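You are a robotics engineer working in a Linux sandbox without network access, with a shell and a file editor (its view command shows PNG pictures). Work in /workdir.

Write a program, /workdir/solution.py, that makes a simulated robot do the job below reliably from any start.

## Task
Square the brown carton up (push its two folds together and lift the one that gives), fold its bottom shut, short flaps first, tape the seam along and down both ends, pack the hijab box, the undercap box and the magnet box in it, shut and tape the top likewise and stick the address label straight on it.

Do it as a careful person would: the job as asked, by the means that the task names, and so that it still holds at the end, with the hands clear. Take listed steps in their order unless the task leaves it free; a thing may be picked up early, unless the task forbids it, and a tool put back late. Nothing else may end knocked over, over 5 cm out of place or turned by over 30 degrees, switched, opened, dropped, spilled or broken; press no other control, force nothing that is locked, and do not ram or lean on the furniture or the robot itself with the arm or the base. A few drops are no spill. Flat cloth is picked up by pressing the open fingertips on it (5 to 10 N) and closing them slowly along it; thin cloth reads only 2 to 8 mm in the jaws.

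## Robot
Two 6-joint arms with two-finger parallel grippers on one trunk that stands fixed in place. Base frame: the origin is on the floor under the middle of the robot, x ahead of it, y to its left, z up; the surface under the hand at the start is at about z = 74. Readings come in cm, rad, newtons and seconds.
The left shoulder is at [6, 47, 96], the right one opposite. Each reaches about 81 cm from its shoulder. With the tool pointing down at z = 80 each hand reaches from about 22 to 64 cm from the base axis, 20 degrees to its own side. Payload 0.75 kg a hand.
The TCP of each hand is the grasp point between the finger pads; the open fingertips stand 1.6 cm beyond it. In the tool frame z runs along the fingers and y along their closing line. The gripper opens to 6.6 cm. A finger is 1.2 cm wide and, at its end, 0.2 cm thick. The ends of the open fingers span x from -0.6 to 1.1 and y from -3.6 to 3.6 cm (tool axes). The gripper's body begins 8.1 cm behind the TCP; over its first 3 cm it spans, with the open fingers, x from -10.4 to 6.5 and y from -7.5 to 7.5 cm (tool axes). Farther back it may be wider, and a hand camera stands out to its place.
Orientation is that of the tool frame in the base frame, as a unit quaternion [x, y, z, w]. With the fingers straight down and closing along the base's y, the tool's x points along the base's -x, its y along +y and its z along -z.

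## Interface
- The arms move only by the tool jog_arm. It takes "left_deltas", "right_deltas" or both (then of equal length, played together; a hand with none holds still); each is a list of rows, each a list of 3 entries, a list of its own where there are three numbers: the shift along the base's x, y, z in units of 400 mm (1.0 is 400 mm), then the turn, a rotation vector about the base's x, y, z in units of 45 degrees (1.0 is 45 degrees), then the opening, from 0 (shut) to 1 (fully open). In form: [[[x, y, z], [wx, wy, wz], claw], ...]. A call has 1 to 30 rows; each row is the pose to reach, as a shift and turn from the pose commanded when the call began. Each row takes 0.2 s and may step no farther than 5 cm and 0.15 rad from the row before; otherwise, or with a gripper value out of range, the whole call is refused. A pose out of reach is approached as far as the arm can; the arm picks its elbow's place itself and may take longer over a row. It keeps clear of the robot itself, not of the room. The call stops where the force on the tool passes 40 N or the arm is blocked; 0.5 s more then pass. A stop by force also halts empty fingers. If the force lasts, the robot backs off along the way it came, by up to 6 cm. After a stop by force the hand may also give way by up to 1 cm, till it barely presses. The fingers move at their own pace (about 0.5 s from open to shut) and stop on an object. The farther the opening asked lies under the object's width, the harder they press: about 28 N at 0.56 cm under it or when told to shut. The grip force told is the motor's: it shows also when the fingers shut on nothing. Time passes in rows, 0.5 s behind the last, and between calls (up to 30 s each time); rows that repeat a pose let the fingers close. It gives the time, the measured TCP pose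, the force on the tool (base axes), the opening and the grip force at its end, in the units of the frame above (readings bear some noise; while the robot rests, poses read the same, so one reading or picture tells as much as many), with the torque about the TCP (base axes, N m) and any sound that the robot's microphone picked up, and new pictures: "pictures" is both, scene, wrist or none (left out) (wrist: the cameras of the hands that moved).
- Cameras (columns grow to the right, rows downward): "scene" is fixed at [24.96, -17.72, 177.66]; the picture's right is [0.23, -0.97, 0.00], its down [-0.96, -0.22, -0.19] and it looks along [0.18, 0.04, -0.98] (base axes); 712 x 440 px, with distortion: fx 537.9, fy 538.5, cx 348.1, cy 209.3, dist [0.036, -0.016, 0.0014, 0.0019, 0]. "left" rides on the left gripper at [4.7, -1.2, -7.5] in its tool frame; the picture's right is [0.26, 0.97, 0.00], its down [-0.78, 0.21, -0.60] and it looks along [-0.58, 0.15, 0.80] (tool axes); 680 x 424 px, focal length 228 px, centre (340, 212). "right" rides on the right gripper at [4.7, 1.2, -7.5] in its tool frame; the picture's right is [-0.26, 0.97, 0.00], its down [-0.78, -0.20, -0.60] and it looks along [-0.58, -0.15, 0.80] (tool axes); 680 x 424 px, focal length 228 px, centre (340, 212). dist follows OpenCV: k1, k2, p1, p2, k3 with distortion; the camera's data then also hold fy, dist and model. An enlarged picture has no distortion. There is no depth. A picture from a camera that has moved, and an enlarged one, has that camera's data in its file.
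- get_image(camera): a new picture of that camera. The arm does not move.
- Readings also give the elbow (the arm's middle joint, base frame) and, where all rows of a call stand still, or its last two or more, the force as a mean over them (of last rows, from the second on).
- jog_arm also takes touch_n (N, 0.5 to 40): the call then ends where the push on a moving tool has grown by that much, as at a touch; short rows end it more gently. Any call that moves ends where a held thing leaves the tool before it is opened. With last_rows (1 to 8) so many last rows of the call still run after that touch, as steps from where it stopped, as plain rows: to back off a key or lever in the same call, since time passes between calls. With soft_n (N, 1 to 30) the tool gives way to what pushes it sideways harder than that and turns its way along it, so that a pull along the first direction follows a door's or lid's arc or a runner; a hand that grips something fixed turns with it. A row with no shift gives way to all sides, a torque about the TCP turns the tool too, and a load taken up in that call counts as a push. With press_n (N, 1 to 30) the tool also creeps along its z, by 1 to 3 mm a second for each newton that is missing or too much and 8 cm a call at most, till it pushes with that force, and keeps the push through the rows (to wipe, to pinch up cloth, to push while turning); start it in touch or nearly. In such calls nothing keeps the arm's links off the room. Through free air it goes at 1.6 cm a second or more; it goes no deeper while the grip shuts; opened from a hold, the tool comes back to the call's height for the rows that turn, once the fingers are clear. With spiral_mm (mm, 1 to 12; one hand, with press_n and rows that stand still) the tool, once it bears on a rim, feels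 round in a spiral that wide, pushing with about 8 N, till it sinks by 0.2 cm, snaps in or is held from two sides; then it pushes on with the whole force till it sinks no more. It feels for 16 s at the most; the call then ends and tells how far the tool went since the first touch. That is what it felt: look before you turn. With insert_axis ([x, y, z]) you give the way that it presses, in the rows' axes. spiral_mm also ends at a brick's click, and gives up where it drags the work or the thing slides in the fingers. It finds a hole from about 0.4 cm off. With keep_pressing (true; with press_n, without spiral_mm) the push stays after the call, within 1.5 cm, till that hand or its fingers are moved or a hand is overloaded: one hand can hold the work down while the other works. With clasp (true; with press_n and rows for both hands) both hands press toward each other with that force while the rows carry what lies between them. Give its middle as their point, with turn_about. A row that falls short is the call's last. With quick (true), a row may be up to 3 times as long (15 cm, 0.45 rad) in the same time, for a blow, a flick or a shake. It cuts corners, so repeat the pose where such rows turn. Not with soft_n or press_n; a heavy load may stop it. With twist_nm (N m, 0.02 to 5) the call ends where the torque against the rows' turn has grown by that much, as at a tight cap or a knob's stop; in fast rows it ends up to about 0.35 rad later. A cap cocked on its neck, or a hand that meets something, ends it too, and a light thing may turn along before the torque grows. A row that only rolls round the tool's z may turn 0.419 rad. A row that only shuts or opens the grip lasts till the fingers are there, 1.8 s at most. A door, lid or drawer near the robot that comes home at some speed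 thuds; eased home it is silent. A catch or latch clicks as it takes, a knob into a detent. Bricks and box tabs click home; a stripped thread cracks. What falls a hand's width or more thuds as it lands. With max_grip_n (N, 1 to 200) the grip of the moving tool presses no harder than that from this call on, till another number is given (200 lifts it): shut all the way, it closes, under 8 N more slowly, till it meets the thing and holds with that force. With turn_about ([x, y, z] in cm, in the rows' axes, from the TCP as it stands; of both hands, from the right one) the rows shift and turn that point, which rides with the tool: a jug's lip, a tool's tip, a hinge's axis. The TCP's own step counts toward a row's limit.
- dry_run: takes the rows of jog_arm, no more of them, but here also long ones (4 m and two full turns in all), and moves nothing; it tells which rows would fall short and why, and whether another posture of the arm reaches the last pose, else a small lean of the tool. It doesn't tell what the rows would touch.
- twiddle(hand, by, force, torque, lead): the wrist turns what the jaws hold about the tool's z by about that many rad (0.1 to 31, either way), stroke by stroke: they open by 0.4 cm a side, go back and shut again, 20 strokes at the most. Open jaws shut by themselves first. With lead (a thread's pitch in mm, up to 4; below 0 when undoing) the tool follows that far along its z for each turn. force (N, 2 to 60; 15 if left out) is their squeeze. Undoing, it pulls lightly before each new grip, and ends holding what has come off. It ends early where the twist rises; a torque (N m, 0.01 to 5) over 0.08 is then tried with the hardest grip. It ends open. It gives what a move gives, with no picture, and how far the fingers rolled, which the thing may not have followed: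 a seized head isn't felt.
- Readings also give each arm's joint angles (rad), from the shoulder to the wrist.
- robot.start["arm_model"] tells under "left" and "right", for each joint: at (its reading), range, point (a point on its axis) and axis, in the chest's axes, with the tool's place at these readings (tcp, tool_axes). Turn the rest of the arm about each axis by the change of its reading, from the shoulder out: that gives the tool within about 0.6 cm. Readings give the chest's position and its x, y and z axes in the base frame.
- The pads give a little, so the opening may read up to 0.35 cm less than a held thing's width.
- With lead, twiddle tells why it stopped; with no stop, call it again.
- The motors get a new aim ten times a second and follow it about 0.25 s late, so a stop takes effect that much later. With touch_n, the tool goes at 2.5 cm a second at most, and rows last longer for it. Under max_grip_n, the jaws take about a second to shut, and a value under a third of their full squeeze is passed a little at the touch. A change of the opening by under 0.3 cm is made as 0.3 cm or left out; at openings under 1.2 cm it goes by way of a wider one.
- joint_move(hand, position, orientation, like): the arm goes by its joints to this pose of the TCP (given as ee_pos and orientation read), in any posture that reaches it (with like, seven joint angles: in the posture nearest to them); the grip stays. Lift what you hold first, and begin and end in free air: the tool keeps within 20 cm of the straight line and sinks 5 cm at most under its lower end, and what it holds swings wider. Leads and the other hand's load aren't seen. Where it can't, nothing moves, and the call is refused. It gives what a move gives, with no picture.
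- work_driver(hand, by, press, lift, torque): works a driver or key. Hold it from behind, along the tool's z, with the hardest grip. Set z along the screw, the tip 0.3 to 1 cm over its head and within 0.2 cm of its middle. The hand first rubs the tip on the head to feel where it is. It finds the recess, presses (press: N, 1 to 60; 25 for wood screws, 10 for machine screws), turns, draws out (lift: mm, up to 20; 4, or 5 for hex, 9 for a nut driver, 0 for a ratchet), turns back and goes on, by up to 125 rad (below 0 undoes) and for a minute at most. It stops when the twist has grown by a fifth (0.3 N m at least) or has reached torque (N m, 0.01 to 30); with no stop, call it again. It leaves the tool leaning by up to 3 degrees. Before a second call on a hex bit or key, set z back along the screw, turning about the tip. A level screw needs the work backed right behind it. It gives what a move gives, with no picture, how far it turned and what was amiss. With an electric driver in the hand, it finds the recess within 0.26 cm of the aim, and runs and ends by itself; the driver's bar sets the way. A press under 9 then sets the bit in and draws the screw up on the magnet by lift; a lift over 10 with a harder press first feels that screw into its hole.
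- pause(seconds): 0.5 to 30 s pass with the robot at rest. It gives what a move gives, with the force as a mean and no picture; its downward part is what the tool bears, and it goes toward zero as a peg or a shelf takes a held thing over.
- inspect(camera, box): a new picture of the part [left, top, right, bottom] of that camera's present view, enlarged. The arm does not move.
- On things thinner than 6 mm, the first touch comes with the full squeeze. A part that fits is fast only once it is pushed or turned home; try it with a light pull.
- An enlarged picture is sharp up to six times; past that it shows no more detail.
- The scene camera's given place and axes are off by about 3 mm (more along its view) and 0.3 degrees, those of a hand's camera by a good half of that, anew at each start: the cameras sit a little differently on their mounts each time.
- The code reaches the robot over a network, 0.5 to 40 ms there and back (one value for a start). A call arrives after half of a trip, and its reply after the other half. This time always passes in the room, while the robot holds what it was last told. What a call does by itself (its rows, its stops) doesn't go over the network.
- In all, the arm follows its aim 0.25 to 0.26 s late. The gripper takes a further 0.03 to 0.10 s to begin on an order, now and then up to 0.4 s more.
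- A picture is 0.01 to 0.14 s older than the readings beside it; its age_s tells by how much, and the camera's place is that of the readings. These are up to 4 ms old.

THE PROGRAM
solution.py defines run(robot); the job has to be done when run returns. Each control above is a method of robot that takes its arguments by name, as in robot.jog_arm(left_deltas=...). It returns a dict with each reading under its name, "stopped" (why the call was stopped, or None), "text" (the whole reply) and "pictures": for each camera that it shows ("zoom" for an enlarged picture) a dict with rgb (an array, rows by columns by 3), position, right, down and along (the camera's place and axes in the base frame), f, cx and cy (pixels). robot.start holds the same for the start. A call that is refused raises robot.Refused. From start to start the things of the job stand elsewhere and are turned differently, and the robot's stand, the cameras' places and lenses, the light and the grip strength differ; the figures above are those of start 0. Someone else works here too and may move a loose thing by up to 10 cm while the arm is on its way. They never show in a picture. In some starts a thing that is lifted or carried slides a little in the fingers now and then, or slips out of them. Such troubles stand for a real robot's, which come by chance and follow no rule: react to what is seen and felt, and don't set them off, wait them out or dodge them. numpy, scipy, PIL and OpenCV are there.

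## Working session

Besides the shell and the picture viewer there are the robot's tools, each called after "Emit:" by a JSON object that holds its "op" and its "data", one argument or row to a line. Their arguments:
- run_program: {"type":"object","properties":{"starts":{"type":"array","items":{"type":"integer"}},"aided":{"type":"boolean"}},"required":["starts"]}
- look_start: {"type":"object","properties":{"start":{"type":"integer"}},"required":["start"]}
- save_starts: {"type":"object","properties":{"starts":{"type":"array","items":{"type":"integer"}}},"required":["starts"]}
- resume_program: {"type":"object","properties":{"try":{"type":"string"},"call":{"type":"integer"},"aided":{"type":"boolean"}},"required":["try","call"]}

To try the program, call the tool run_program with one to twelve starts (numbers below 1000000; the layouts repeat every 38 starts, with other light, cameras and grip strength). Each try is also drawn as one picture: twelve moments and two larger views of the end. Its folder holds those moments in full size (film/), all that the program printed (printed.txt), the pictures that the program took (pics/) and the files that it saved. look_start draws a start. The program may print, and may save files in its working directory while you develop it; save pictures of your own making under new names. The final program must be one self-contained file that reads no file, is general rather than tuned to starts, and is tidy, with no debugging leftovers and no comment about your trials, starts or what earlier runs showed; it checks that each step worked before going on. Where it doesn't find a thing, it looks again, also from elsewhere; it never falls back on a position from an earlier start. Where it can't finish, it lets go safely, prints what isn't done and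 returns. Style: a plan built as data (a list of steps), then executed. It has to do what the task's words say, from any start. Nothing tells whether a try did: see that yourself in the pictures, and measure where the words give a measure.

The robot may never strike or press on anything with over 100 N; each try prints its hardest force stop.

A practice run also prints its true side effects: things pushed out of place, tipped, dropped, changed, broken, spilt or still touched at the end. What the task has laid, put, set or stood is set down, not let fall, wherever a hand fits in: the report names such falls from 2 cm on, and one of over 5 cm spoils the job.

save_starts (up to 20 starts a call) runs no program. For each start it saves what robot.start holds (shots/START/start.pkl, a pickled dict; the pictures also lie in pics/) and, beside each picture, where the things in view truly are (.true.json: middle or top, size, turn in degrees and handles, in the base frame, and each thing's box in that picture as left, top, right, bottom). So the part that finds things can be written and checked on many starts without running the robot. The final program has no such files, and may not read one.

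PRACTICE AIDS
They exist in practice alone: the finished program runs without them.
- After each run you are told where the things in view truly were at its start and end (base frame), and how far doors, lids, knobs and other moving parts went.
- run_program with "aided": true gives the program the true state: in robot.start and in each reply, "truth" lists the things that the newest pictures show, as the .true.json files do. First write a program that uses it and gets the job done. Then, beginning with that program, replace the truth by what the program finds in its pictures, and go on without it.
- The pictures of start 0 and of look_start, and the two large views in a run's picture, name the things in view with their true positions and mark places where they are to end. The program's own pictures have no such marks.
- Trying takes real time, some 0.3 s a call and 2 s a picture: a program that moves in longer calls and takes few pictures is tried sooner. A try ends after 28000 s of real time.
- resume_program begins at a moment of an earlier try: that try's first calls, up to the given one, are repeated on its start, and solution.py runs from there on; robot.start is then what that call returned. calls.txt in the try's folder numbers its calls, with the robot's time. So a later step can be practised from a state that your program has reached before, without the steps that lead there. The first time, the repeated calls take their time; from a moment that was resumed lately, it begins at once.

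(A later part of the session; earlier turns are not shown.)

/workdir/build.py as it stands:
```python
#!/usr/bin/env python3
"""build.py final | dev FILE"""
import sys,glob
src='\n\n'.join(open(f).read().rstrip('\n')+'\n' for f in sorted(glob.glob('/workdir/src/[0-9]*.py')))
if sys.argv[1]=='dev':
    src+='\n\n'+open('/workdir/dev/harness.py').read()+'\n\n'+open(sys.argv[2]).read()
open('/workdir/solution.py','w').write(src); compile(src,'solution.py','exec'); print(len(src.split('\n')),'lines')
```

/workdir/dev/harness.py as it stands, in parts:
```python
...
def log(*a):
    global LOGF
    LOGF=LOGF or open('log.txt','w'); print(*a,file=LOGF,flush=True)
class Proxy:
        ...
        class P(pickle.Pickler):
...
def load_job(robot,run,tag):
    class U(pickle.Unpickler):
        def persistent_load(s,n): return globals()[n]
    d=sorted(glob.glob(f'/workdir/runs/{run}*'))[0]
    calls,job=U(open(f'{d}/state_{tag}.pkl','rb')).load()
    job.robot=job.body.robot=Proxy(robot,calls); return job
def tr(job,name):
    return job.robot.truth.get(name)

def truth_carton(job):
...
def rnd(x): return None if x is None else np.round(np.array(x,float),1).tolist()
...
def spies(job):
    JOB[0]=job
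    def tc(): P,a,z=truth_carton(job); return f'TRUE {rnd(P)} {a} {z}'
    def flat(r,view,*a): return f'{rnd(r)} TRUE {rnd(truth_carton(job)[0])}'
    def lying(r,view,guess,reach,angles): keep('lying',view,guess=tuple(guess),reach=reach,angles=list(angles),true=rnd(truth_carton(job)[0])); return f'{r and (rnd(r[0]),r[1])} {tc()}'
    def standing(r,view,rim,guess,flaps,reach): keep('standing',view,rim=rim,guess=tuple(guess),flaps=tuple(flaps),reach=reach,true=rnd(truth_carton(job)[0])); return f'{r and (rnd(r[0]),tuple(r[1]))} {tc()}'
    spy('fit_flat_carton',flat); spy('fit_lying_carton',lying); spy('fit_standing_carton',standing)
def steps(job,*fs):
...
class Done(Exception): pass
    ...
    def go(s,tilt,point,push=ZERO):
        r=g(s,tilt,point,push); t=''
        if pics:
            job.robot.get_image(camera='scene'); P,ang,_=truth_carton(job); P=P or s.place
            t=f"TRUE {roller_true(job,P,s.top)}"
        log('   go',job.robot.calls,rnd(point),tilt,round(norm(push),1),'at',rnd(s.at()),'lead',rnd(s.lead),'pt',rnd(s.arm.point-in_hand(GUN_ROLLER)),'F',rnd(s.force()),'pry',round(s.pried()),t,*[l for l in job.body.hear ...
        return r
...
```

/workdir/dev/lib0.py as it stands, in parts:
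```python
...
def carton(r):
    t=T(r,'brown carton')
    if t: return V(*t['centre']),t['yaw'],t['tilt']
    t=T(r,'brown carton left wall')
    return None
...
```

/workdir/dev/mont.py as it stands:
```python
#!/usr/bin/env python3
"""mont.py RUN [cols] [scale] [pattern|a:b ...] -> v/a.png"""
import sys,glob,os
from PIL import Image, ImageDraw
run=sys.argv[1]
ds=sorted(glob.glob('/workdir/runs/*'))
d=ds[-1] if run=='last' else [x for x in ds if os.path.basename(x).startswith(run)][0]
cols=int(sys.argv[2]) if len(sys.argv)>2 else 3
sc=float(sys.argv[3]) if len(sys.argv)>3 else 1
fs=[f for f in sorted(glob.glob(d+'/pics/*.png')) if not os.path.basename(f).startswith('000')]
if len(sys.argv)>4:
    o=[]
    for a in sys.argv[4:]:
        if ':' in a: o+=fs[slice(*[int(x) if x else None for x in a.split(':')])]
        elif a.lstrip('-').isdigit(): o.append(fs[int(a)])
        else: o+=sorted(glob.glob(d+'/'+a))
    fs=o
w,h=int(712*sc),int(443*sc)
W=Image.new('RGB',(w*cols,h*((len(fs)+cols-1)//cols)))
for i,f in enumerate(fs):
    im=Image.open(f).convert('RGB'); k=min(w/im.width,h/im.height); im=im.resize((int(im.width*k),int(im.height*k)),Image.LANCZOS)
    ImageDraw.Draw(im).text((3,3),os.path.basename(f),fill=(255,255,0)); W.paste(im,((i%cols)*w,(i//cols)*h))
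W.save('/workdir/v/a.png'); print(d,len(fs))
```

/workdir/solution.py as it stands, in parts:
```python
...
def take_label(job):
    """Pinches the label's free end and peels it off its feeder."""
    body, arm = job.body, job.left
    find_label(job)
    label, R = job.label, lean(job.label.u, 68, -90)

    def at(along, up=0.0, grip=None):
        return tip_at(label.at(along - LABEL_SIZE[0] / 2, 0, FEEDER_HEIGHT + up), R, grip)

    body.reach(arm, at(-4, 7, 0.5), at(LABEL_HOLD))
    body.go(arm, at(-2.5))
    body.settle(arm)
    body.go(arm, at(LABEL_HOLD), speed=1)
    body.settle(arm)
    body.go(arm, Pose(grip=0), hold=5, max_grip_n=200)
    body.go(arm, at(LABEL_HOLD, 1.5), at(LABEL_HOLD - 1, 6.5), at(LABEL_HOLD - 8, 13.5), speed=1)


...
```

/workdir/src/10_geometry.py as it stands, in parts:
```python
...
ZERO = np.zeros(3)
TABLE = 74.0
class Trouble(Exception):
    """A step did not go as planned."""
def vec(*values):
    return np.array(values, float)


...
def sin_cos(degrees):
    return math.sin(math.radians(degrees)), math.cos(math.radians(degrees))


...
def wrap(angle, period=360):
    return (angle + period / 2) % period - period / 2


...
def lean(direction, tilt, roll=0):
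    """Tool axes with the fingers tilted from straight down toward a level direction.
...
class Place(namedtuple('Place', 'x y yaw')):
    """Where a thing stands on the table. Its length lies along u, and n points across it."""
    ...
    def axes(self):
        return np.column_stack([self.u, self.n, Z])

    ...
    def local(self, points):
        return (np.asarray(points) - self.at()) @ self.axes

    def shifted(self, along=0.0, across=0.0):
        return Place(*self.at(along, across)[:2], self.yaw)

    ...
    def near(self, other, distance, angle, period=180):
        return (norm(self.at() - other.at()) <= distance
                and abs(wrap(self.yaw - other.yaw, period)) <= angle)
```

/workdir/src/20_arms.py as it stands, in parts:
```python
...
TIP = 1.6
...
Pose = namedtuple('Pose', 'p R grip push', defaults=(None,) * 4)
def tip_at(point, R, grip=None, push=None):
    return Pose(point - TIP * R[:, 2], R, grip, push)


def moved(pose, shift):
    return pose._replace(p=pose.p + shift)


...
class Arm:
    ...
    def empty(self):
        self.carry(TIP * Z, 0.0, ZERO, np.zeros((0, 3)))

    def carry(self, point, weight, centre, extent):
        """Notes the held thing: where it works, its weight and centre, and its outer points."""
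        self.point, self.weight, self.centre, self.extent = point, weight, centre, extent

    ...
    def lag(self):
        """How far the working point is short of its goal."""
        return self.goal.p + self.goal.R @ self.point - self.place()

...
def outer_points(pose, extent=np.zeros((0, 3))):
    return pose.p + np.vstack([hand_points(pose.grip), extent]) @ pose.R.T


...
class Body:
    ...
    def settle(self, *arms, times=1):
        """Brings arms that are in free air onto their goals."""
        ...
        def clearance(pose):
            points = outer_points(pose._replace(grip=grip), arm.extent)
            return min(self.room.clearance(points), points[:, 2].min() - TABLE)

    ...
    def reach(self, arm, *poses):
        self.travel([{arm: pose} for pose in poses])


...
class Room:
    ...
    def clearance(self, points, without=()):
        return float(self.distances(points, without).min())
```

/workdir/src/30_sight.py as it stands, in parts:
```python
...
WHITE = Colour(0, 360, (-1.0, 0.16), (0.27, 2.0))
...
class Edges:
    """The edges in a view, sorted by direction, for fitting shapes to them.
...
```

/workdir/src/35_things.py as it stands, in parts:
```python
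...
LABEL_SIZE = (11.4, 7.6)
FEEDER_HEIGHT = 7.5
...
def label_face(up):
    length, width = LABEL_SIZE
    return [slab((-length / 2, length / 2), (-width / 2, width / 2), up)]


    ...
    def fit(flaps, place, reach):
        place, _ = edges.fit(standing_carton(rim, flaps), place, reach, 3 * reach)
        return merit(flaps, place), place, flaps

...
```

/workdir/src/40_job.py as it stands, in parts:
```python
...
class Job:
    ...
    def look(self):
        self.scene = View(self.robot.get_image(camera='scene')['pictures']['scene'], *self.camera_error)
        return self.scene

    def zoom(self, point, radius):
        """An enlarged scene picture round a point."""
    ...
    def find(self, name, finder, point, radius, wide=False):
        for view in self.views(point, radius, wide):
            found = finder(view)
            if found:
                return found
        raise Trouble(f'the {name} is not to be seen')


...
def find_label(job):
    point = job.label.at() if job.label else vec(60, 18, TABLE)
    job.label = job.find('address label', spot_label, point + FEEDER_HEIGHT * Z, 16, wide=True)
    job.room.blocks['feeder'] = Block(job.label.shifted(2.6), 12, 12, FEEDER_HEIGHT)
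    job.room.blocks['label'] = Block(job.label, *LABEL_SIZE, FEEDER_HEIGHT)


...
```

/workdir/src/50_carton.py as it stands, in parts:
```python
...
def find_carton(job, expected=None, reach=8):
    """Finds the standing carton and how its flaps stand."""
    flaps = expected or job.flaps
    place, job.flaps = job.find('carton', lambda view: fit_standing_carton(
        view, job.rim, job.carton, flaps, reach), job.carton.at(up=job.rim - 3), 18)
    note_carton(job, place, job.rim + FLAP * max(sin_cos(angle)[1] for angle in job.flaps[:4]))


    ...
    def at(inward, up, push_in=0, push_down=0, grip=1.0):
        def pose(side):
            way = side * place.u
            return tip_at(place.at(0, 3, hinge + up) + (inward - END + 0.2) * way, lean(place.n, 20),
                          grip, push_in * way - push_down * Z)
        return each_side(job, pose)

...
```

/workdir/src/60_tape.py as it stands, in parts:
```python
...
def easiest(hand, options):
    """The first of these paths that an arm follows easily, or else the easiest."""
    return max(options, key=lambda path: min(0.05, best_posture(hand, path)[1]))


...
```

```bash
cd /workdir; ./lg 101 190 | cut -c1-190 | tail -60; python dev/mont.py last 3 0.8 'pics/*zoom.png'; ls runs/101_start22/pics
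```

```text
/workdir/runs/101_start22
>> fold_long_flaps call 406 t=770
   fit_standing_carton ([37.3, -4.4, -52.0], (-42, 88, -42, 88, 0)) TRUE [37.4, -4.3, -52.0] {'btf': -44, 'rtf': 88, 'bw': 90, 'rw': 90} (79.2, 90) 3.9s
   fit_standing_carton ([37.2, -4.5, -51.4], (50, 90, 50, 90, 0)) TRUE [37.1, -4.6, -51.0] {'btf': 51, 'rtf': 88, 'bw': 90, 'rw': 90} (79.2, 90) 3.0s
>> take_gun call 426 t=806
>> run_tape call 438 t=830
   go 447 [15.5, 0.0, 1.0] -25 0.0 at [15.6, 0.1, 1.1] lead [0.0, 0.0, 0.0] pt [0.0, 0.0, 0.0] F [0.3, 1.2, 0.7] pry 0 
   sight 0.83
   go 449 [13.5, 0.0, -5.0] -25 0.0 at [13.6, 0.1, -5.1] lead [-0.1, -0.1, -0.1] pt [-0.1, 0.2, 1.4] F [0.0, 1.1, 0.5] pry 0 
   go 450 [12.5, 0.0, -5.0] -25 4.5 at [11.9, -0.2, -5.1] lead [0.0, -0.2, -0.1] pt [-0.1, 0.2, 1.4] F [3.8, -1.5, 1.6] pry 0 
   go 451 [12.5, 0.0, -3.2] -25 4.4 at [12.5, -0.2, -3.5] lead [0.0, -0.1, 0.0] pt [-0.3, -0.3, 1.4] F [4.4, -1.3, 0.9] pry 0 
   !! call 452  heard: rip
   go 452 [12.5, 0.0, -1.7] -25 4.5 at [12.4, -0.0, -2.1] lead [0.0, 0.0, 0.2] pt [-0.3, -0.4, 1.4] F [3.9, 1.5, -1.1] pry 0  heard: rip
   go 453 [12.8, 0.0, 2.4] -25 0.0 at [12.9, 0.3, 2.8] lead [0.0, 0.0, 0.4] pt [-0.4, -0.4, 1.4] F [-0.1, 3.0, -0.2] pry 0 
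   go 454 [9.8, 0.0, 2.4] 5 0.0 at [9.8, 0.1, 2.7] lead [0.0, 0.0, 0.4] pt [-0.4, -0.4, 1.4] F [-0.4, 0.5, 1.4] pry 0 
   !! call 455  heard: rip
   go 455 [9.8, 0.0, 1.2] 8 5.0 at [10.2, 0.5, 1.9] lead [-0.0, -0.1, 0.0] pt [-0.4, -0.4, 1.4] F [0.3, -1.9, 7.4] pry 0  heard: rip
   !! call 456  heard: rip
   go 456 [6.5, 0.0, 1.2] 8 4.1 at [7.1, -0.2, 1.3] lead [-0.3, -0.3, 0.0] pt [0.2, -0.3, 1.4] F [0.9, -1.4, 4.9] pry 0  heard: rip
   !! call 457  heard: rip
   go 457 [3.0, 0.0, 1.2] 8 4.0 at [3.3, -0.2, 1.2] lead [-0.6, -0.3, 0.0] pt [0.3, -0.3, 1.4] F [0.6, -1.0, 6.0] pry 0  heard: rip
   !! call 459  heard: rip
   go 462 [0.0, 0.0, 1.2] 22 2.5 at [-0.4, -0.1, 1.1] lead [-0.8, -0.2, 0.0] pt [0.3, -0.3, 1.4] F [-0.4, 1.1, 2.9] pry 0 
   !! call 463  heard: rip
   go 463 [0.0, 0.0, 1.2] 22 3.5 at [-0.4, -0.1, 1.2] lead [-0.6, -0.1, 0.0] pt [0.2, -0.4, 1.4] F [-0.4, -1.6, 5.5] pry 0  heard: rip
   go 464 [-3.0, 0.0, 1.2] 36 2.4 at [-2.9, 0.0, 1.0] lead [-0.4, -0.0, 0.0] pt [0.2, -0.4, 1.4] F [-0.6, 2.0, 1.9] pry 0 
   !! call 465  heard: rip
   go 465 [-3.0, 0.0, 1.2] 36 2.4 at [-2.9, 0.1, 1.6] lead [-0.5, -0.0, 0.0] pt [-0.3, -0.7, 1.4] F [-0.2, -0.2, 3.8] pry 0  heard: rip
   !! call 466  heard: rip
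   go 466 [-6.0, 0.0, 1.2] 48 4.0 at [-5.8, -0.3, 1.1] lead [-0.5, -0.1, 0.0] pt [0.0, -0.5, 1.4] F [0.4, -0.4, 4.0] pry 0  heard: rip
   !! call 467  heard: rip
   go 467 [-8.3, 0.0, 1.2] 52 4.3 at [-8.2, -0.2, 1.1] lead [-0.7, 0.1, 0.0] pt [-0.1, -0.5, 1.4] F [0.8, -1.2, 4.4] pry 0  heard: rip
   go 468 [-10.0, 0.0, 1.2] 52 4.3 at [-9.8, 0.1, 1.1] lead [-0.7, 0.2, 0.0] pt [-0.1, -0.6, 1.4] F [1.0, -0.7, 4.5] pry 0 
   go 469 [-13.3, 0.0, 1.6] 52 0.0 at [-13.8, 0.8, 2.5] lead [-0.9, 0.1, 0.0] pt [-0.1, -0.6, 1.4] F [-1.1, 1.9, 0.9] pry 0 
   go 470 [-13.1, 0.0, -2.0] 56 0.0 at [-13.6, 1.0, -1.0] lead [-0.9, 0.1, 0.0] pt [-0.1, -0.6, 1.4] F [-0.8, 1.6, 1.1] pry 0 
   go 471 [-13.1, 0.0, -2.0] 56 0.0 at [-13.1, 0.3, -2.2] lead [-0.5, -0.6, -0.8] pt [-0.1, -0.6, 1.4] F [-0.7, 1.8, 1.1] pry 0 
   !! call 472  heard: rip
   go 472 [-12.5, 0.0, -2.0] 56 4.2 at [-12.8, -0.4, -2.8] lead [0.0, -0.9, -0.6] pt [-0.1, -0.6, 1.4] F [-5.3, 0.1, 1.3] pry 2  heard: rip
   go 473 [-12.5, 0.0, -3.3] 54 3.9 at [-12.4, 0.1, -3.4] lead [0.0, -0.6, -0.2] pt [0.1, -0.8, 1.4] F [-4.5, 0.8, 1.1] pry 2 
   !! call 474  heard: rip
   go 474 [-12.5, 0.0, -4.2] 46 3.8 at [-12.5, -0.1, -4.4] lead [0.0, -0.7, -0.1] pt [0.1, -0.8, 1.4] F [-4.4, 0.6, 1.3] pry 2  heard: rip
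   !! call 475  heard: snap
   go 475 [-12.5, 0.0, -4.8] 39 3.8 at [-12.5, -0.0, -4.7] lead [0.0, -0.6, -0.0] pt [0.0, -0.7, 1.4] F [-4.3, 0.3, 1.9] pry 2  heard: snap
   go 476 [-15.0, 0.0, -4.8] 39 0.0 at [-14.1, 0.1, -3.5] lead [0.0, -0.6, -0.1] pt [0.0, -0.7, 1.4] F [-0.8, 0.5, 2.1] pry 2 
>> put_gun_back call 479 t=890
>> show_tape call 493 t=915
eye (np.float64(0.5170275175966526), 0)
eye (0.45954181911160885, 0)
/workdir/runs/101_start22 7
465_zoom.json
465_zoom.png
466_zoom.json
466_zoom.png
486_zoom.json
486_zoom.png
488_scene.json
488_scene.png
493_right.json
493_right.png
508_zoom.json
508_zoom.png
558_zoom.json
558_zoom.png
561_left.json
561_left.png
562_zoom.json
562_zoom.png
565_right.json
565_right.png
566_zoom.json
566_zoom.png
```

View /workdir/v/a.png

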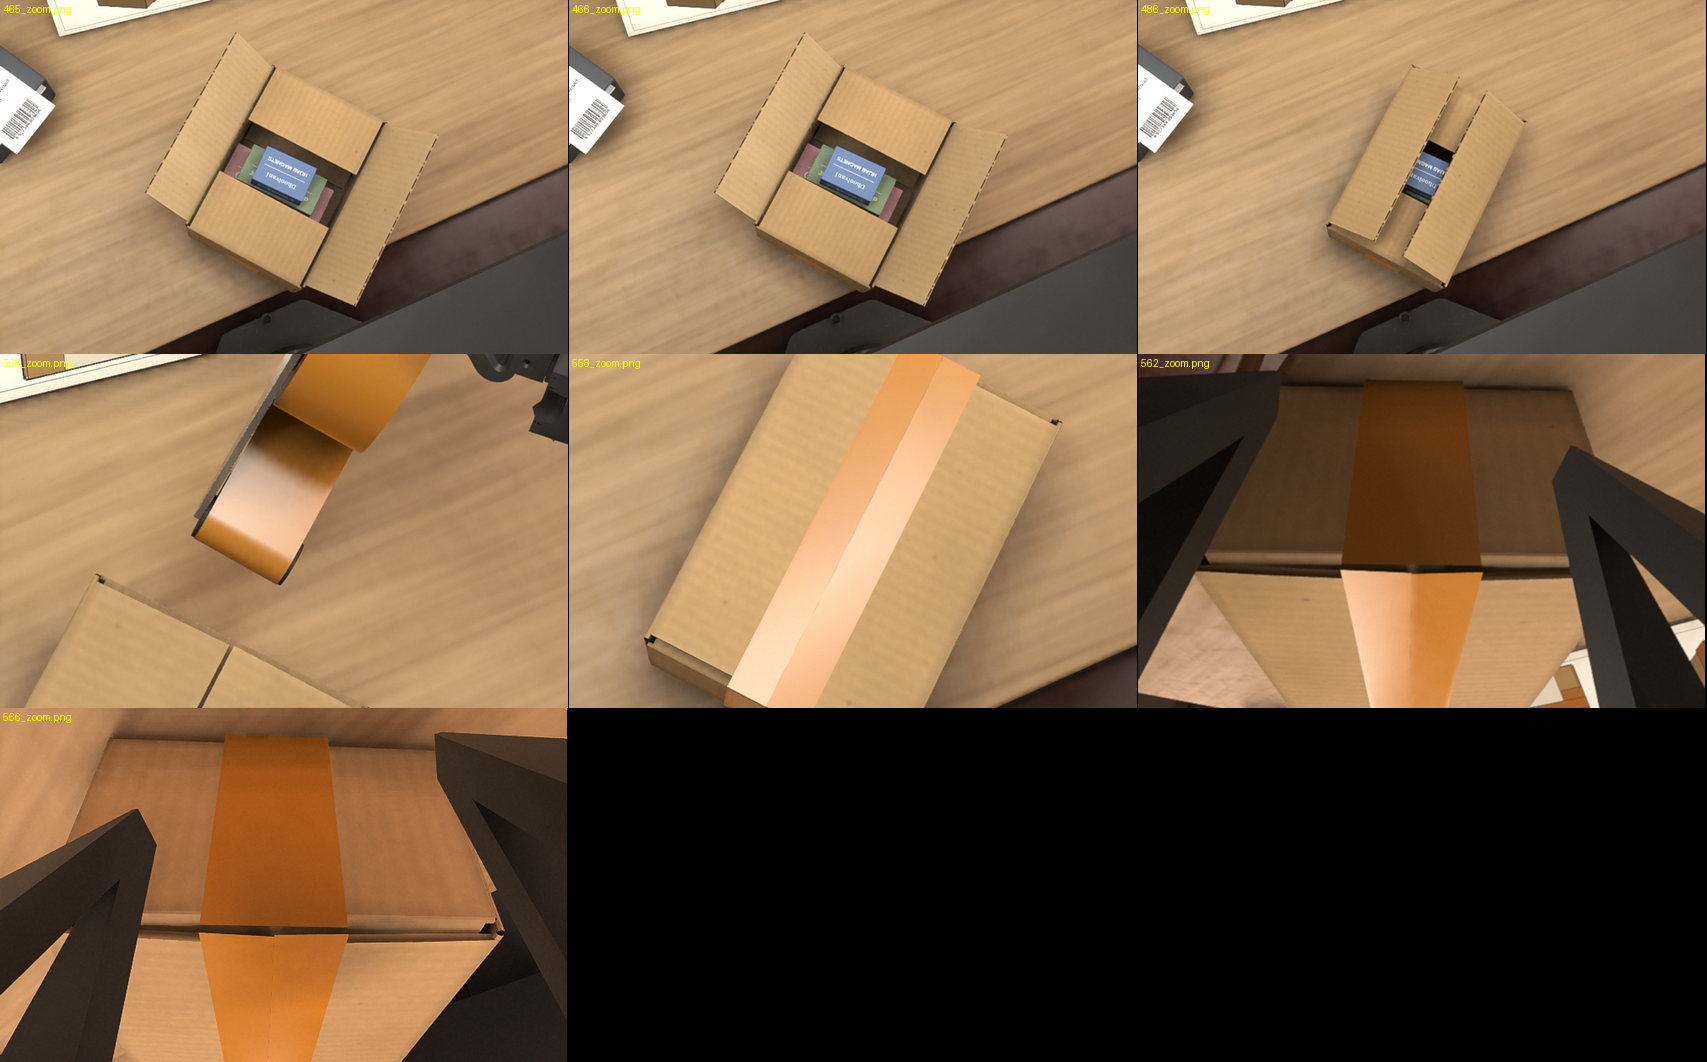

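```bash
cd /workdir; grep -n "def " runs/066_start22/solution.py | tail -12; n=$(grep -n "^def run" runs/066_start22/solution.py | cut -d: -f1); sed -n "$((n-2)),\$p" runs/066_start22/solution.py; echo ------; n=$(grep -n "^def run" runs/065_start22/solution.py | cut -d: -f1); sed -n "$((n-2)),\$p" runs/065_start22/solution.py; ls runs/066_start22/pics | grep png; tail -20 runs/066_start22/printed.txt | cut -c1-200
```

```text
3:def lab(b,c,u,zt,tag):
6:def run(robot):
    r=look(b); t=T(r,'address label'); n=np.cross(Z,u)
    print(tag,t and (local(c,u,zt,V(*t['centre'])),t['yaw'],t['tilt']),extra(b.last)); return r
def run(robot):
    robot.start.update(robot.pause(seconds=.5))
    b=Bot(robot); b.load('/workdir/runs/065_start22/state.pkl')
    c=V(40.1,-9.6,74); u=hd(-53); n=np.cross(Z,u); zt=91.85
    c,u=standing(look(b)); n=np.cross(Z,u); print(c,u)
    R=lean(u,90-22,-90)
    P=lambda s,z,g=0,R=R:(c+s*u+3*n+(zt-74+z)*Z-1.6*R[:,2],R,g)
    b.by('left',10*Z); b.go('left',*P(-2,10),free=True); b.settle('left'); r=lab(b,c,u,zt,'above'); zoom_scene(robot,r['pictures']['scene'],c+18*Z,12)
    for s,z in((-2,6.5),(-3,4.5),(-3.8,2.8),(-4.1,1.6)):
        b.go('left',*P(s,z),speed=1,free=True); r=lab(b,c,u,zt,z)
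    zoom_scene(robot,r['pictures']['scene'],c+18*Z,12)
    RR=lean(-u,25); Q=lambda s,m,z,F=0:(c+s*u+(3+m)*n+(zt-74+z)*Z-1.6*RR[:,2],RR,.5,-F*Z)
    begin(b,[{'right':Q(3.5,0,8)[:3]}]); b.go('right',*Q(3.5,0,3),free=True); b.settle('right'); robot.get_image(camera='right')
    b.point['right']=1.6*Z
    b.go('right',*Q(3.5,0,0,7),speed=1); print(feel(b,'right')); lab(b,c,u,zt,'pressed'); robot.get_image(camera='right')
    b.go('left',g=.15,hold=2); lab(b,c,u,zt,'open'); robot.get_image(camera='right')
    b.go('left',*P(-7,1.6,.15),speed=.7); lab(b,c,u,zt,'back'); robot.get_image(camera='right'); print(feel(b,'left'))
    b.go('left',*P(-13,4,.15),speed=1.5); r=lab(b,c,u,zt,'back'); robot.get_image(camera='right')
    for s in(0,-4):
        b.by('right',2*Z,f=O); b.go('right',*Q(s,0,2)); b.go('right',*Q(s,0,0,7),speed=1); lab(b,c,u,zt,'dab')
    b.by('right',8*Z,f=O); home(b); r=lab(b,c,u,zt,'end'); zoom_scene(robot,r['pictures']['scene'],c+18*Z,12)
    b.save()
------
import sys; sys.path.insert(0,'/workdir/dev')
from x_pack import *
def run(robot):
    robot.start.update(robot.pause(seconds=.5))
    b=Bot(robot); b.load('/workdir/runs/061_start22/state.pkl')
    robot.inspect(camera='scene',box=[235,0,450,135])
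    r=look(b); t=T(r,'address label'); print(t); L=V(*t['centre']); d=hd(t['yaw']+90)
    zoom_scene(robot,r['pictures']['scene'],L,9)
    tau=22; R=lean(d,90-tau,90); e=L-5.7*d
    P=lambda a,z=0,g=.5:(e+a*d+z*Z-1.6*R[:,2],R,g)
    for roll in(90,-90):
        R=lean(d,90-tau,roll); posture('left',[P(-6,12)[:2],P(1.5)[:2],(V(36,-3,96),lean(hd(-53),55,roll))])
    R=lean(d,90-tau,-90)
    begin(b,[{'left':P(-6,12)},{'left':P(1.5)}]); b.go('left',*P(-4),free=True); b.settle('left'); robot.get_image(camera='left')
    b.go('left',*P(1.6),speed=1); b.settle('left'); zoom_wrist(b,'left',e,80)
    b.go('left',g=0,hold=3); b.report(['left']); zoom_wrist(b,'left',e,80)
    b.go('left',*P(1.6,1.5,0),speed=.5); print(T(look(b),'address label'),feel(b,'left'))
    b.go('left',*P(-1,5,0),speed=.7); print(T(look(b),'address label'),feel(b,'left'),extra(b.last))
    b.go('left',*P(-8,12,0),speed=1.5); r=look(b); print(T(r,'address label'),extra(b.last)); robot.get_image(camera='left'); zoom_scene(robot,r['pictures']['scene'],L-8*d+12*Z,12)
    b.save()
257_zoom.png
259_scene.png
263_scene.png
264_zoom.png
266_scene.png
268_scene.png
270_scene.png
272_scene.png
273_zoom.png
277_right.png
279_scene.png
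280_right.png
282_scene.png
283_right.png
285_scene.png
286_right.png
288_scene.png
289_right.png
293_scene.png
297_scene.png
302_scene.png
303_zoom.png
[40.1 -9.6 74. ] [ 0.63 -0.78  0.  ]
above (array([0.4, 2.4, 7.9]), -140.0, 36) 
6.5 (array([0.4, 2.9, 5. ]), -139.0, 37) 
4.5 (array([-0.5,  2.7,  3.2]), -139.0, 33) 
2.8 (array([-1. ,  3. ,  2.2]), -139.0, 23) 
1.6 (array([-1. ,  3. ,  1.7]), -139.0, 15) 
   posture right [ 0.6  0.7  0.8  0.4  1.7 -1.6] m0.46 w1.73 s2
[-1.1  -0.07  1.03]
pressed (array([-1.1,  2.9,  1.6]), -139.0, 14) 
open (array([-1.3,  2.8,  1.2]), -141.0, 9) 
back (array([-1.4,  2.8,  0.1]), -141.0, 1) 
[-3.36  5.32  1.27]
back (array([-1.4,  2.8,  0.1]), -141.0, 1) 
dab (array([-1.5,  3. ,  0.1]), -141.0, 0) 
dab (array([-1.5,  3. ,  0.1]), -141.0, 0) 
end (array([-1.4,  2.8,  0.1]), -141.0, 0) 
```

```bash
cd /workdir; python dev/mont.py 066 4 0.6 'pics/*zoom.png' 'pics/*right.png' 2>&1 | tail -1; cp v/a.png v/b.png; python dev/mont.py 065 4 0.6 'pics/*zoom.png'; cat dev/mont.py
```

```text
/workdir/runs/066_start22 9
/workdir/runs/065_start22 5
#!/usr/bin/env python3
"""mont.py RUN [cols] [scale] [pattern|a:b ...] -> v/a.png"""
import sys,glob,os
from PIL import Image, ImageDraw
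run=sys.argv[1]
ds=sorted(glob.glob('/workdir/runs/*'))
d=ds[-1] if run=='last' else [x for x in ds if os.path.basename(x).startswith(run)][0]
cols=int(sys.argv[2]) if len(sys.argv)>2 else 3
sc=float(sys.argv[3]) if len(sys.argv)>3 else 1
fs=[f for f in sorted(glob.glob(d+'/pics/*.png')) if not os.path.basename(f).startswith('000')]
if len(sys.argv)>4:
    o=[]
    for a in sys.argv[4:]:
        if ':' in a: o+=fs[slice(*[int(x) if x else None for x in a.split(':')])]
        elif a.lstrip('-').isdigit(): o.append(fs[int(a)])
        else: o+=sorted(glob.glob(d+'/'+a))
    fs=o
w,h=int(712*sc),int(443*sc)
W=Image.new('RGB',(w*cols,h*((len(fs)+cols-1)//cols)))
for i,f in enumerate(fs):
    im=Image.open(f).convert('RGB'); k=min(w/im.width,h/im.height); im=im.resize((int(im.width*k),int(im.height*k)),Image.LANCZOS)
    ImageDraw.Draw(im).text((3,3),os.path.basename(f),fill=(255,255,0)); W.paste(im,((i%cols)*w,(i//cols)*h))
W.save('/workdir/v/a.png'); print(d,len(fs))
```

View /workdir/v/b.png

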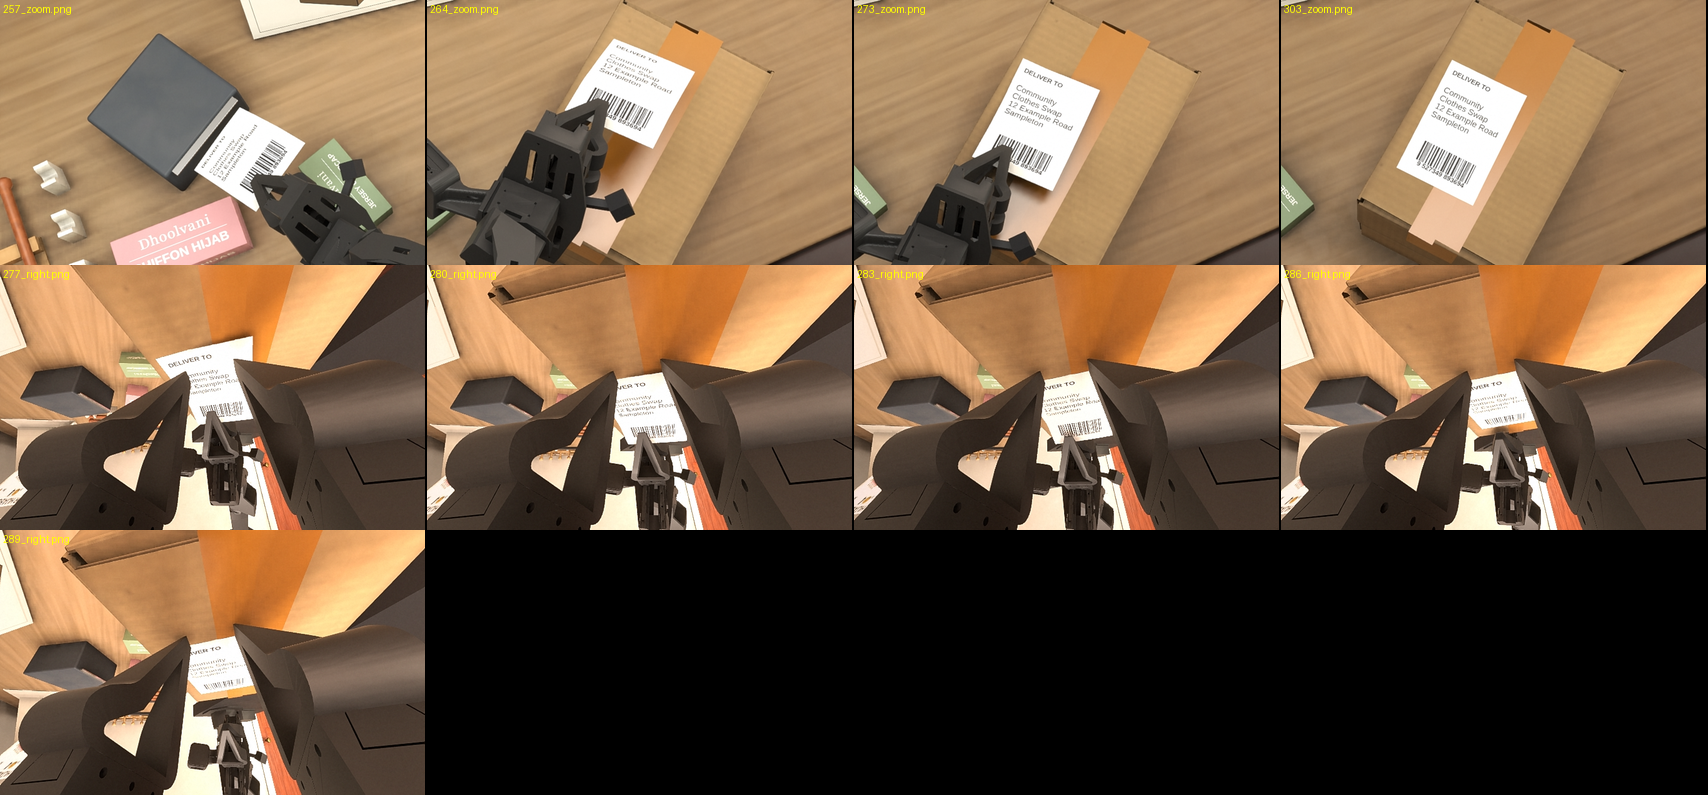

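View /workdir/v/a.png

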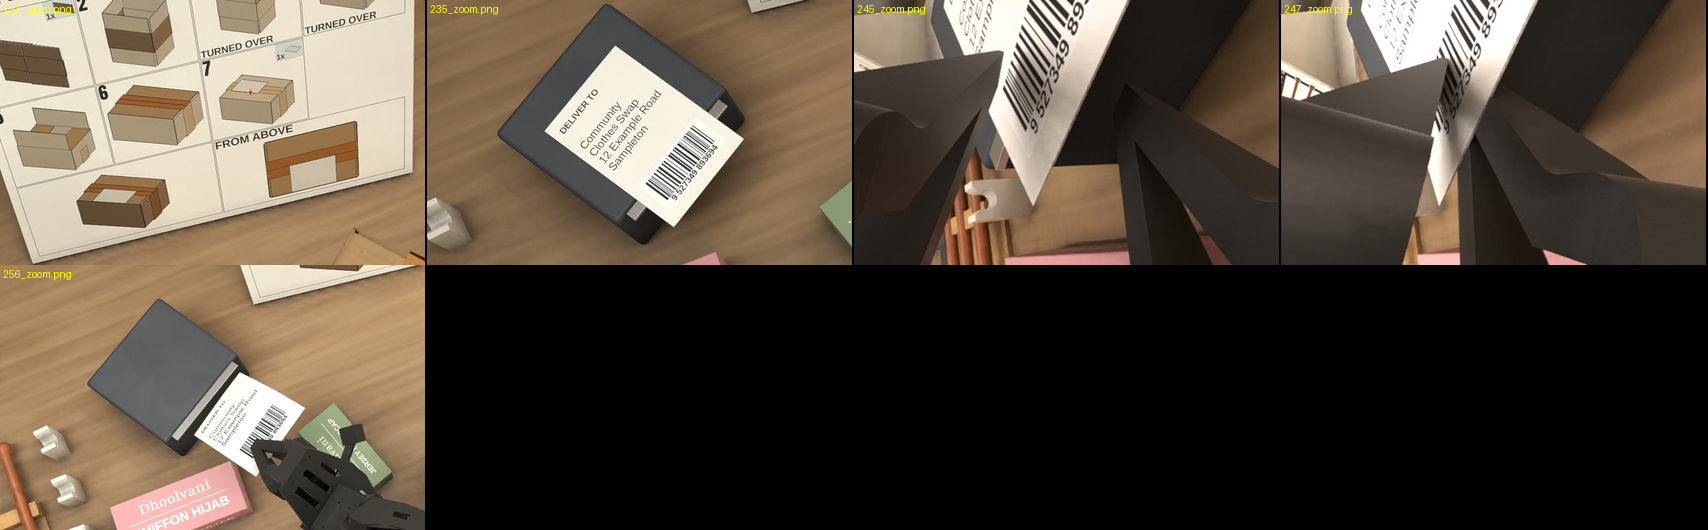

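```bash
cd /workdir; cat > src/80_label.py <<'E'
# --------------------------------------------------------------------------------------------
# The label
# --------------------------------------------------------------------------------------------

LABEL_HOLD = 1.6
LABEL_SPOT = (-0.5, 3.2)
RUBBING_FORCE = 8

# Where the label's far end hangs, from the fingertips that hold it.
LABEL_DROOP = vec(6.6, 0, -6.0)


def fit_label(view, guess, up, reach):
    place, score = Edges(view, WHITE).fit(label_face(up), guess, reach, 4 * reach)
    return place if score > 0.35 else None


def take_label(job):
    """Pinches the label's free end and peels it off its feeder."""
    body, arm = job.body, job.left
    find_label(job)
    label = job.label

    def path(tilt, roll):
        return [tip_at(label.at(along + LABEL_HOLD - LABEL_SIZE[0] / 2, 0, FEEDER_HEIGHT + up),
                       lean(label.u, tilt, roll), 0.5) for along, up in ((-5.5, 7), (-4, 0), (0, 0))]

    paths = [path(tilt, roll) for tilt in (68, 60, 52) for roll in (-90, 90)]
    roomy = [poses for poses in paths if min(
        job.room.clearance(outer_points(pose), ['label', 'feeder']) for pose in poses) > 0.8]
    above, before, pinch = easiest('left', roomy or paths[-2:])
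    body.reach(arm, above, before, pinch)
    body.go(arm, before)
    body.settle(arm)
    seen = fit_label(job.look(), label, FEEDER_HEIGHT, 2)
    if not seen or not seen.near(label, 1.2, 5):
        body.go(arm, above)
        raise Trouble('the label is no longer where it was')
    body.go(arm, pinch, speed=1)
    body.settle(arm)
    body.go(arm, Pose(grip=0), hold=5, max_grip_n=200)
    arm.carry(TIP * Z, 0.0, ZERO, (LABEL_DROOP @ label.axes.T + vec(0, 0, 0)) [None] @ pinch.R)
    body.go(arm, *(Pose(pinch.p + along * label.u + up * Z) for along, up in ((0, 1.5), (-2.6, 5), (-9.6, 12))),
            speed=1)


def hanging_label(view, tip, yaw):
    """The place of the far end of the label that hangs from the fingertips, or None."""
    end, back = vec(0, LABEL_SIZE[1] / 2, tip[2] - TABLE + LABEL_DROOP[2]), vec(-1, 0, 1)
    corners = [end * (1, side, 1) for side in (1, -1)]
    edges = [np.array(corners)] + [np.array([corner, corner + back]) for corner in corners]
    place, score = Edges(view, WHITE).fit(edges, Place(*tip[:2], yaw).shifted(LABEL_DROOP[0]), 3.5, 20)
    return place if score > 0.5 else None


def dab(job, arm, pose):
    """Presses the fingertips down on a spot. Gives the height at which they bear on it."""
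    job.body.go(arm, Pose(arm.goal.p * (1, 1, 0) + (pose.p[2] + 1.5) * Z, push=ZERO),
                moved(pose, 1.5 * Z), speed=2)
    for _ in range(3):
        job.body.go(arm, pose._replace(push=-RUBBING_FORCE * Z), speed=1)
        deep = arm.lag()[2]
        pose = moved(pose, -deep * Z)
        if abs(deep) < 0.25:
            break


def stick_label(job):
    """Lays the label on the carton, pins its far end, lets go and presses it down all over."""
    body, left, right, top = job.body, job.left, job.right, job.rim + 0.2
    spot = job.carton.shifted(*LABEL_SPOT)

    def holding(place, along, up, grip=0):
        return tip_at(place.at(along, 0, top + up), lean(place.u, 68, -90), grip)

    def pressing(along, grip, up=0.0):
        return tip_at(spot.at(along, 0, top + up), lean(-spot.u, 25), grip)

    hand = spot
    body.reach(left, holding(hand, -1, 12), holding(hand, -3, 1.6))
    for _ in range(3):
        body.go(left, holding(hand, -1, 8.5), speed=2)
        body.settle(left)
        end = hanging_label(job.zoom(spot.at(up=top), 13), left.place(), hand.yaw)
        if not end:
            raise Trouble('the label does not hang from the fingers')
        log('   hanging', rnd(spot.local(end.at())), round(end.yaw - spot.yaw, 1))
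        askew, aside = wrap(end.yaw - spot.yaw), spot.local(end.at())[1]
        if abs(askew) < 1.2 and abs(aside) < 0.4:
            break
        hand = hand.shifted(0, (LABEL_DROOP[0] - 1) * sin_cos(askew)[0] - aside)._replace(yaw=hand.yaw - askew)
    body.go(left, *(holding(hand, along, up) for along, up in ((-1, 6.5), (-2, 4.5), (-2.7, 2.8), (-3, 1.6))),
            speed=1)
    body.reach(right, pressing(4.6, 0.5, 8), pressing(-4.8, 0.5))
    body.go(right, pressing(4.6, 0.5, 3))
    body.settle(right)
    dab(job, right, pressing(4.6, 0.5))
    left.empty()
    body.go(left, Pose(grip=0.15), hold=2)
    body.go(left, holding(hand, -7, 1.6, 0.15), holding(hand, -13, 4, 0.15), holding(hand, -15, 12, 0.15), speed=1)
    for grip, sense in ((0.3, -1), (0.9, 1)):
        for along in sense * np.linspace(-4.8, 4.8, 5):
            dab(job, right, pressing(along, grip))
    body.go(right, Pose(push=ZERO), pressing(4.8, 0.9, 10))


def check_label(job):
    find_carton(job)
    spot = job.carton.shifted(*LABEL_SPOT)
    label = job.find('label', lambda view: fit_label(view, spot, job.rim + 0.2, 4), spot.at(up=job.rim), 13)
    log('   label', rnd(job.carton.local(label.at())), round(label.yaw - spot.yaw, 1))
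    if not label.near(spot, 3, 5):
        raise Trouble('the label is not straight')
E
cat > dev/r5.py <<'E'
def tl(job):
    job.look(); t=tr(job,'address label'); P,_,_=truth_carton(job); P=P or job.carton
    log('   TRUE label',rnd(P.local(vec(*t['centre']))),round(wrap(t['yaw']+90-P.yaw,180)),t['tilt'])
def run(robot):
    job=load_job(robot,'101','493'); spies(job)
    steps(job,find_carton,take_label,tl,stick_label,check_label,tl)
E
python build.py dev dev/r5.py; ls runs/101_start22
```

```text
2487 lines
calls.txt
film
film.png
log.txt
pics
printed.txt
solution.py
state_426.pkl
state_438.pkl
state_479.pkl
state_493.pkl
state_505.pkl
views
```

Emit:
{"op": "resume_program", "data": {
  "try": "101_start22",
  "call": 493,
  "aided": true
}}

```text
start 22: the program ran to its end; ended at 1025 s after 67 calls; force stops 0; side effects: none; picture: runs/102_start22/film.png
truly, at the start (base frame, cm): brown carton middle [38.6, -7.2, 74.2], turned -85.0 degrees; hijab box middle [48.9, 30.0, 75.9], turned -92.0 degrees; brown carton inside top [34.2, -7.5, 81.8], turned -85.0 degrees; undercap box middle [47.6, 11.6, 75.7], turned 17.0 degrees; magnet box middle [34.1, 22.8, 75.3], turned -104.0 degrees; address label middle [60.0, 24.3, 81.5], turned -60.0 degrees; rung bracket middle [38.3, 40.5, 76.1], turned -90.0 degrees; brown carton left bottom flap middle [29.9, -4.4, 74.8], turned to 0.0 degrees (shut 90.0, open 0.0); brown carton front bottom flap middle [29.8, -7.9, 74.2], turned to 0.0 degrees (shut 90.0, open 0.0); rung bracket middle [44.1, 40.5, 76.1], turned -86.0 degrees; brown carton left wall middle [38.4, -3.7, 74.8], turned to 2.0 degrees (shut 90.0, open 0.0); rung bracket middle [32.5, 40.5, 76.1], turned -94.0 degrees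; rung bracket middle [49.9, 40.5, 76.1], turned -94.0 degrees; brown carton back bottom flap middle [31.0, -22.8, 75.1], turned to 0.0 degrees (shut 90.0, open 0.0); brown carton back wall middle [39.9, -22.1, 75.1], turned to 178.0 degrees (shut 90.0, open 0.0); rung middle [46.5, 45.7, 75.9], turned 0.0 degrees
truly, at the end (base frame, cm): brown carton middle [43.0, -0.3, 79.2], turned -52.0 degrees; address label middle [40.0, -2.8, 84.7], turned -141.0 degrees; rung bracket middle [32.5, 40.5, 76.1], turned -94.0 degrees; rung bracket middle [38.3, 40.5, 76.1], turned -90.0 degrees; rung bracket middle [44.1, 40.5, 76.1], turned -86.0 degrees; brown carton right top flap middle [41.6, -10.9, 84.0], turned to 89.5 degrees (shut 90.0, open 0.0); brown carton back top flap middle [34.0, -7.5, 84.5], turned to 87.4 degrees (shut 90.0, open 0.0); rung middle [46.5, 45.7, 75.9], turned 0.0 degrees; rung bracket middle [49.9, 40.5, 76.1], turned -94.0 degrees; brown carton back wall middle [31.0, -9.8, 79.2], turned to 90.2 degrees (shut 90.0, open 0.0); rung middle [46.5, 50.5, 75.9], turned 0.0 degrees; brown carton right wall middle [43.9, -13.9, 79.2], turned to 89.8 degrees (shut 90.0, open 0.0); rung rest middle [46.5, 50.5, 75.0], turned -90.0 degrees; rung middle [46.5, 55.3, 75.9], turned 0.0 degrees; rung bracket middle [55.7, 40.5, 76.1], turned -90.0 degrees; brown carton front top flap middle [40.0, -2.7, 84.5], turned to 87.6 degrees (shut 90.0, open 0.0)
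truly, parts that move: brown carton left bottom flap turns from 90 (shut) to 0 (open) degrees: 0 at the start, 0 to 0 on the way, 0 at the end; brown carton front bottom flap turns from 90 (shut) to 0 (open) degrees: 0 at the start, 0 to 90.1 on the way, 89.9 at the end; brown carton left wall turns from 90 (shut) to 0 (open) degrees: 2 at the start, 2 to 89.8 on the way, 89.8 at the end; brown carton back bottom flap turns from 90 (shut) to 0 (open) degrees: 0 at the start, 0 to 90 on the way, 89.9 at the end; brown carton back wall turns from 90 (shut) to 0 (open) degrees: 178 at the start, 90.2 to 178 on the way, 90.2 at the end; brown carton back top flap turns from 90 (shut) to 0 (open) degrees: -43.9 at the start, -43.9 to 88.9 on the way, 87.4 at the end; brown carton right top flap turns from 90 (shut) to 0 (open) degrees: 87.5 at the start, 87.4 to 89.6 on the way, 89.5 at the end; brown carton right wall turns from 90 (shut) to 0 (open) degrees: 89.8 at the start, 89.8 to 89.8 on the way, 89.8 at the end
```

```bash
cd /workdir; ./lg 102 190 | cut -c1-190 | tail -30; python dev/mont.py last 3 0.7 'pics/*zoom.png' 'pics/5*scene.png' 'pics/6*scene.png'
```

```text
/workdir/runs/102_start22
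>> find_carton call 493 t=915
   fit_standing_carton ([37.2, -4.6, -51.2], (90, 90, 90, 90, 0)) TRUE [37.3, -4.7, -51.0] {'rtf': 90, 'btf': 88, 'bw': 90, 'rw': 90} (79.2, 90) 1.5s
>> take_label call 496 t=921
>> tl call 506 t=940
   TRUE label [-10.2, 25.8, 17.3] 83 36
>> stick_label call 507 t=940
   hanging [7.2, 0.2, 0.0] 0.0
>> check_label call 554 t=1015
   fit_standing_carton ([37.0, -4.9, -51.9], (90, 90, 90, 90, 0)) TRUE [37.1, -4.9, -52.0] {'rtf': 90, 'btf': 87, 'bw': 90, 'rw': 90, 'ftf': 88} (79.2, 90) 0.8s
   label [0.2, 3.8, 0.0] 0.8
>> tl call 559 t=1024
   TRUE label [0.1, 3.6, 10.7] 1 2
/workdir/runs/102_start22 8
```

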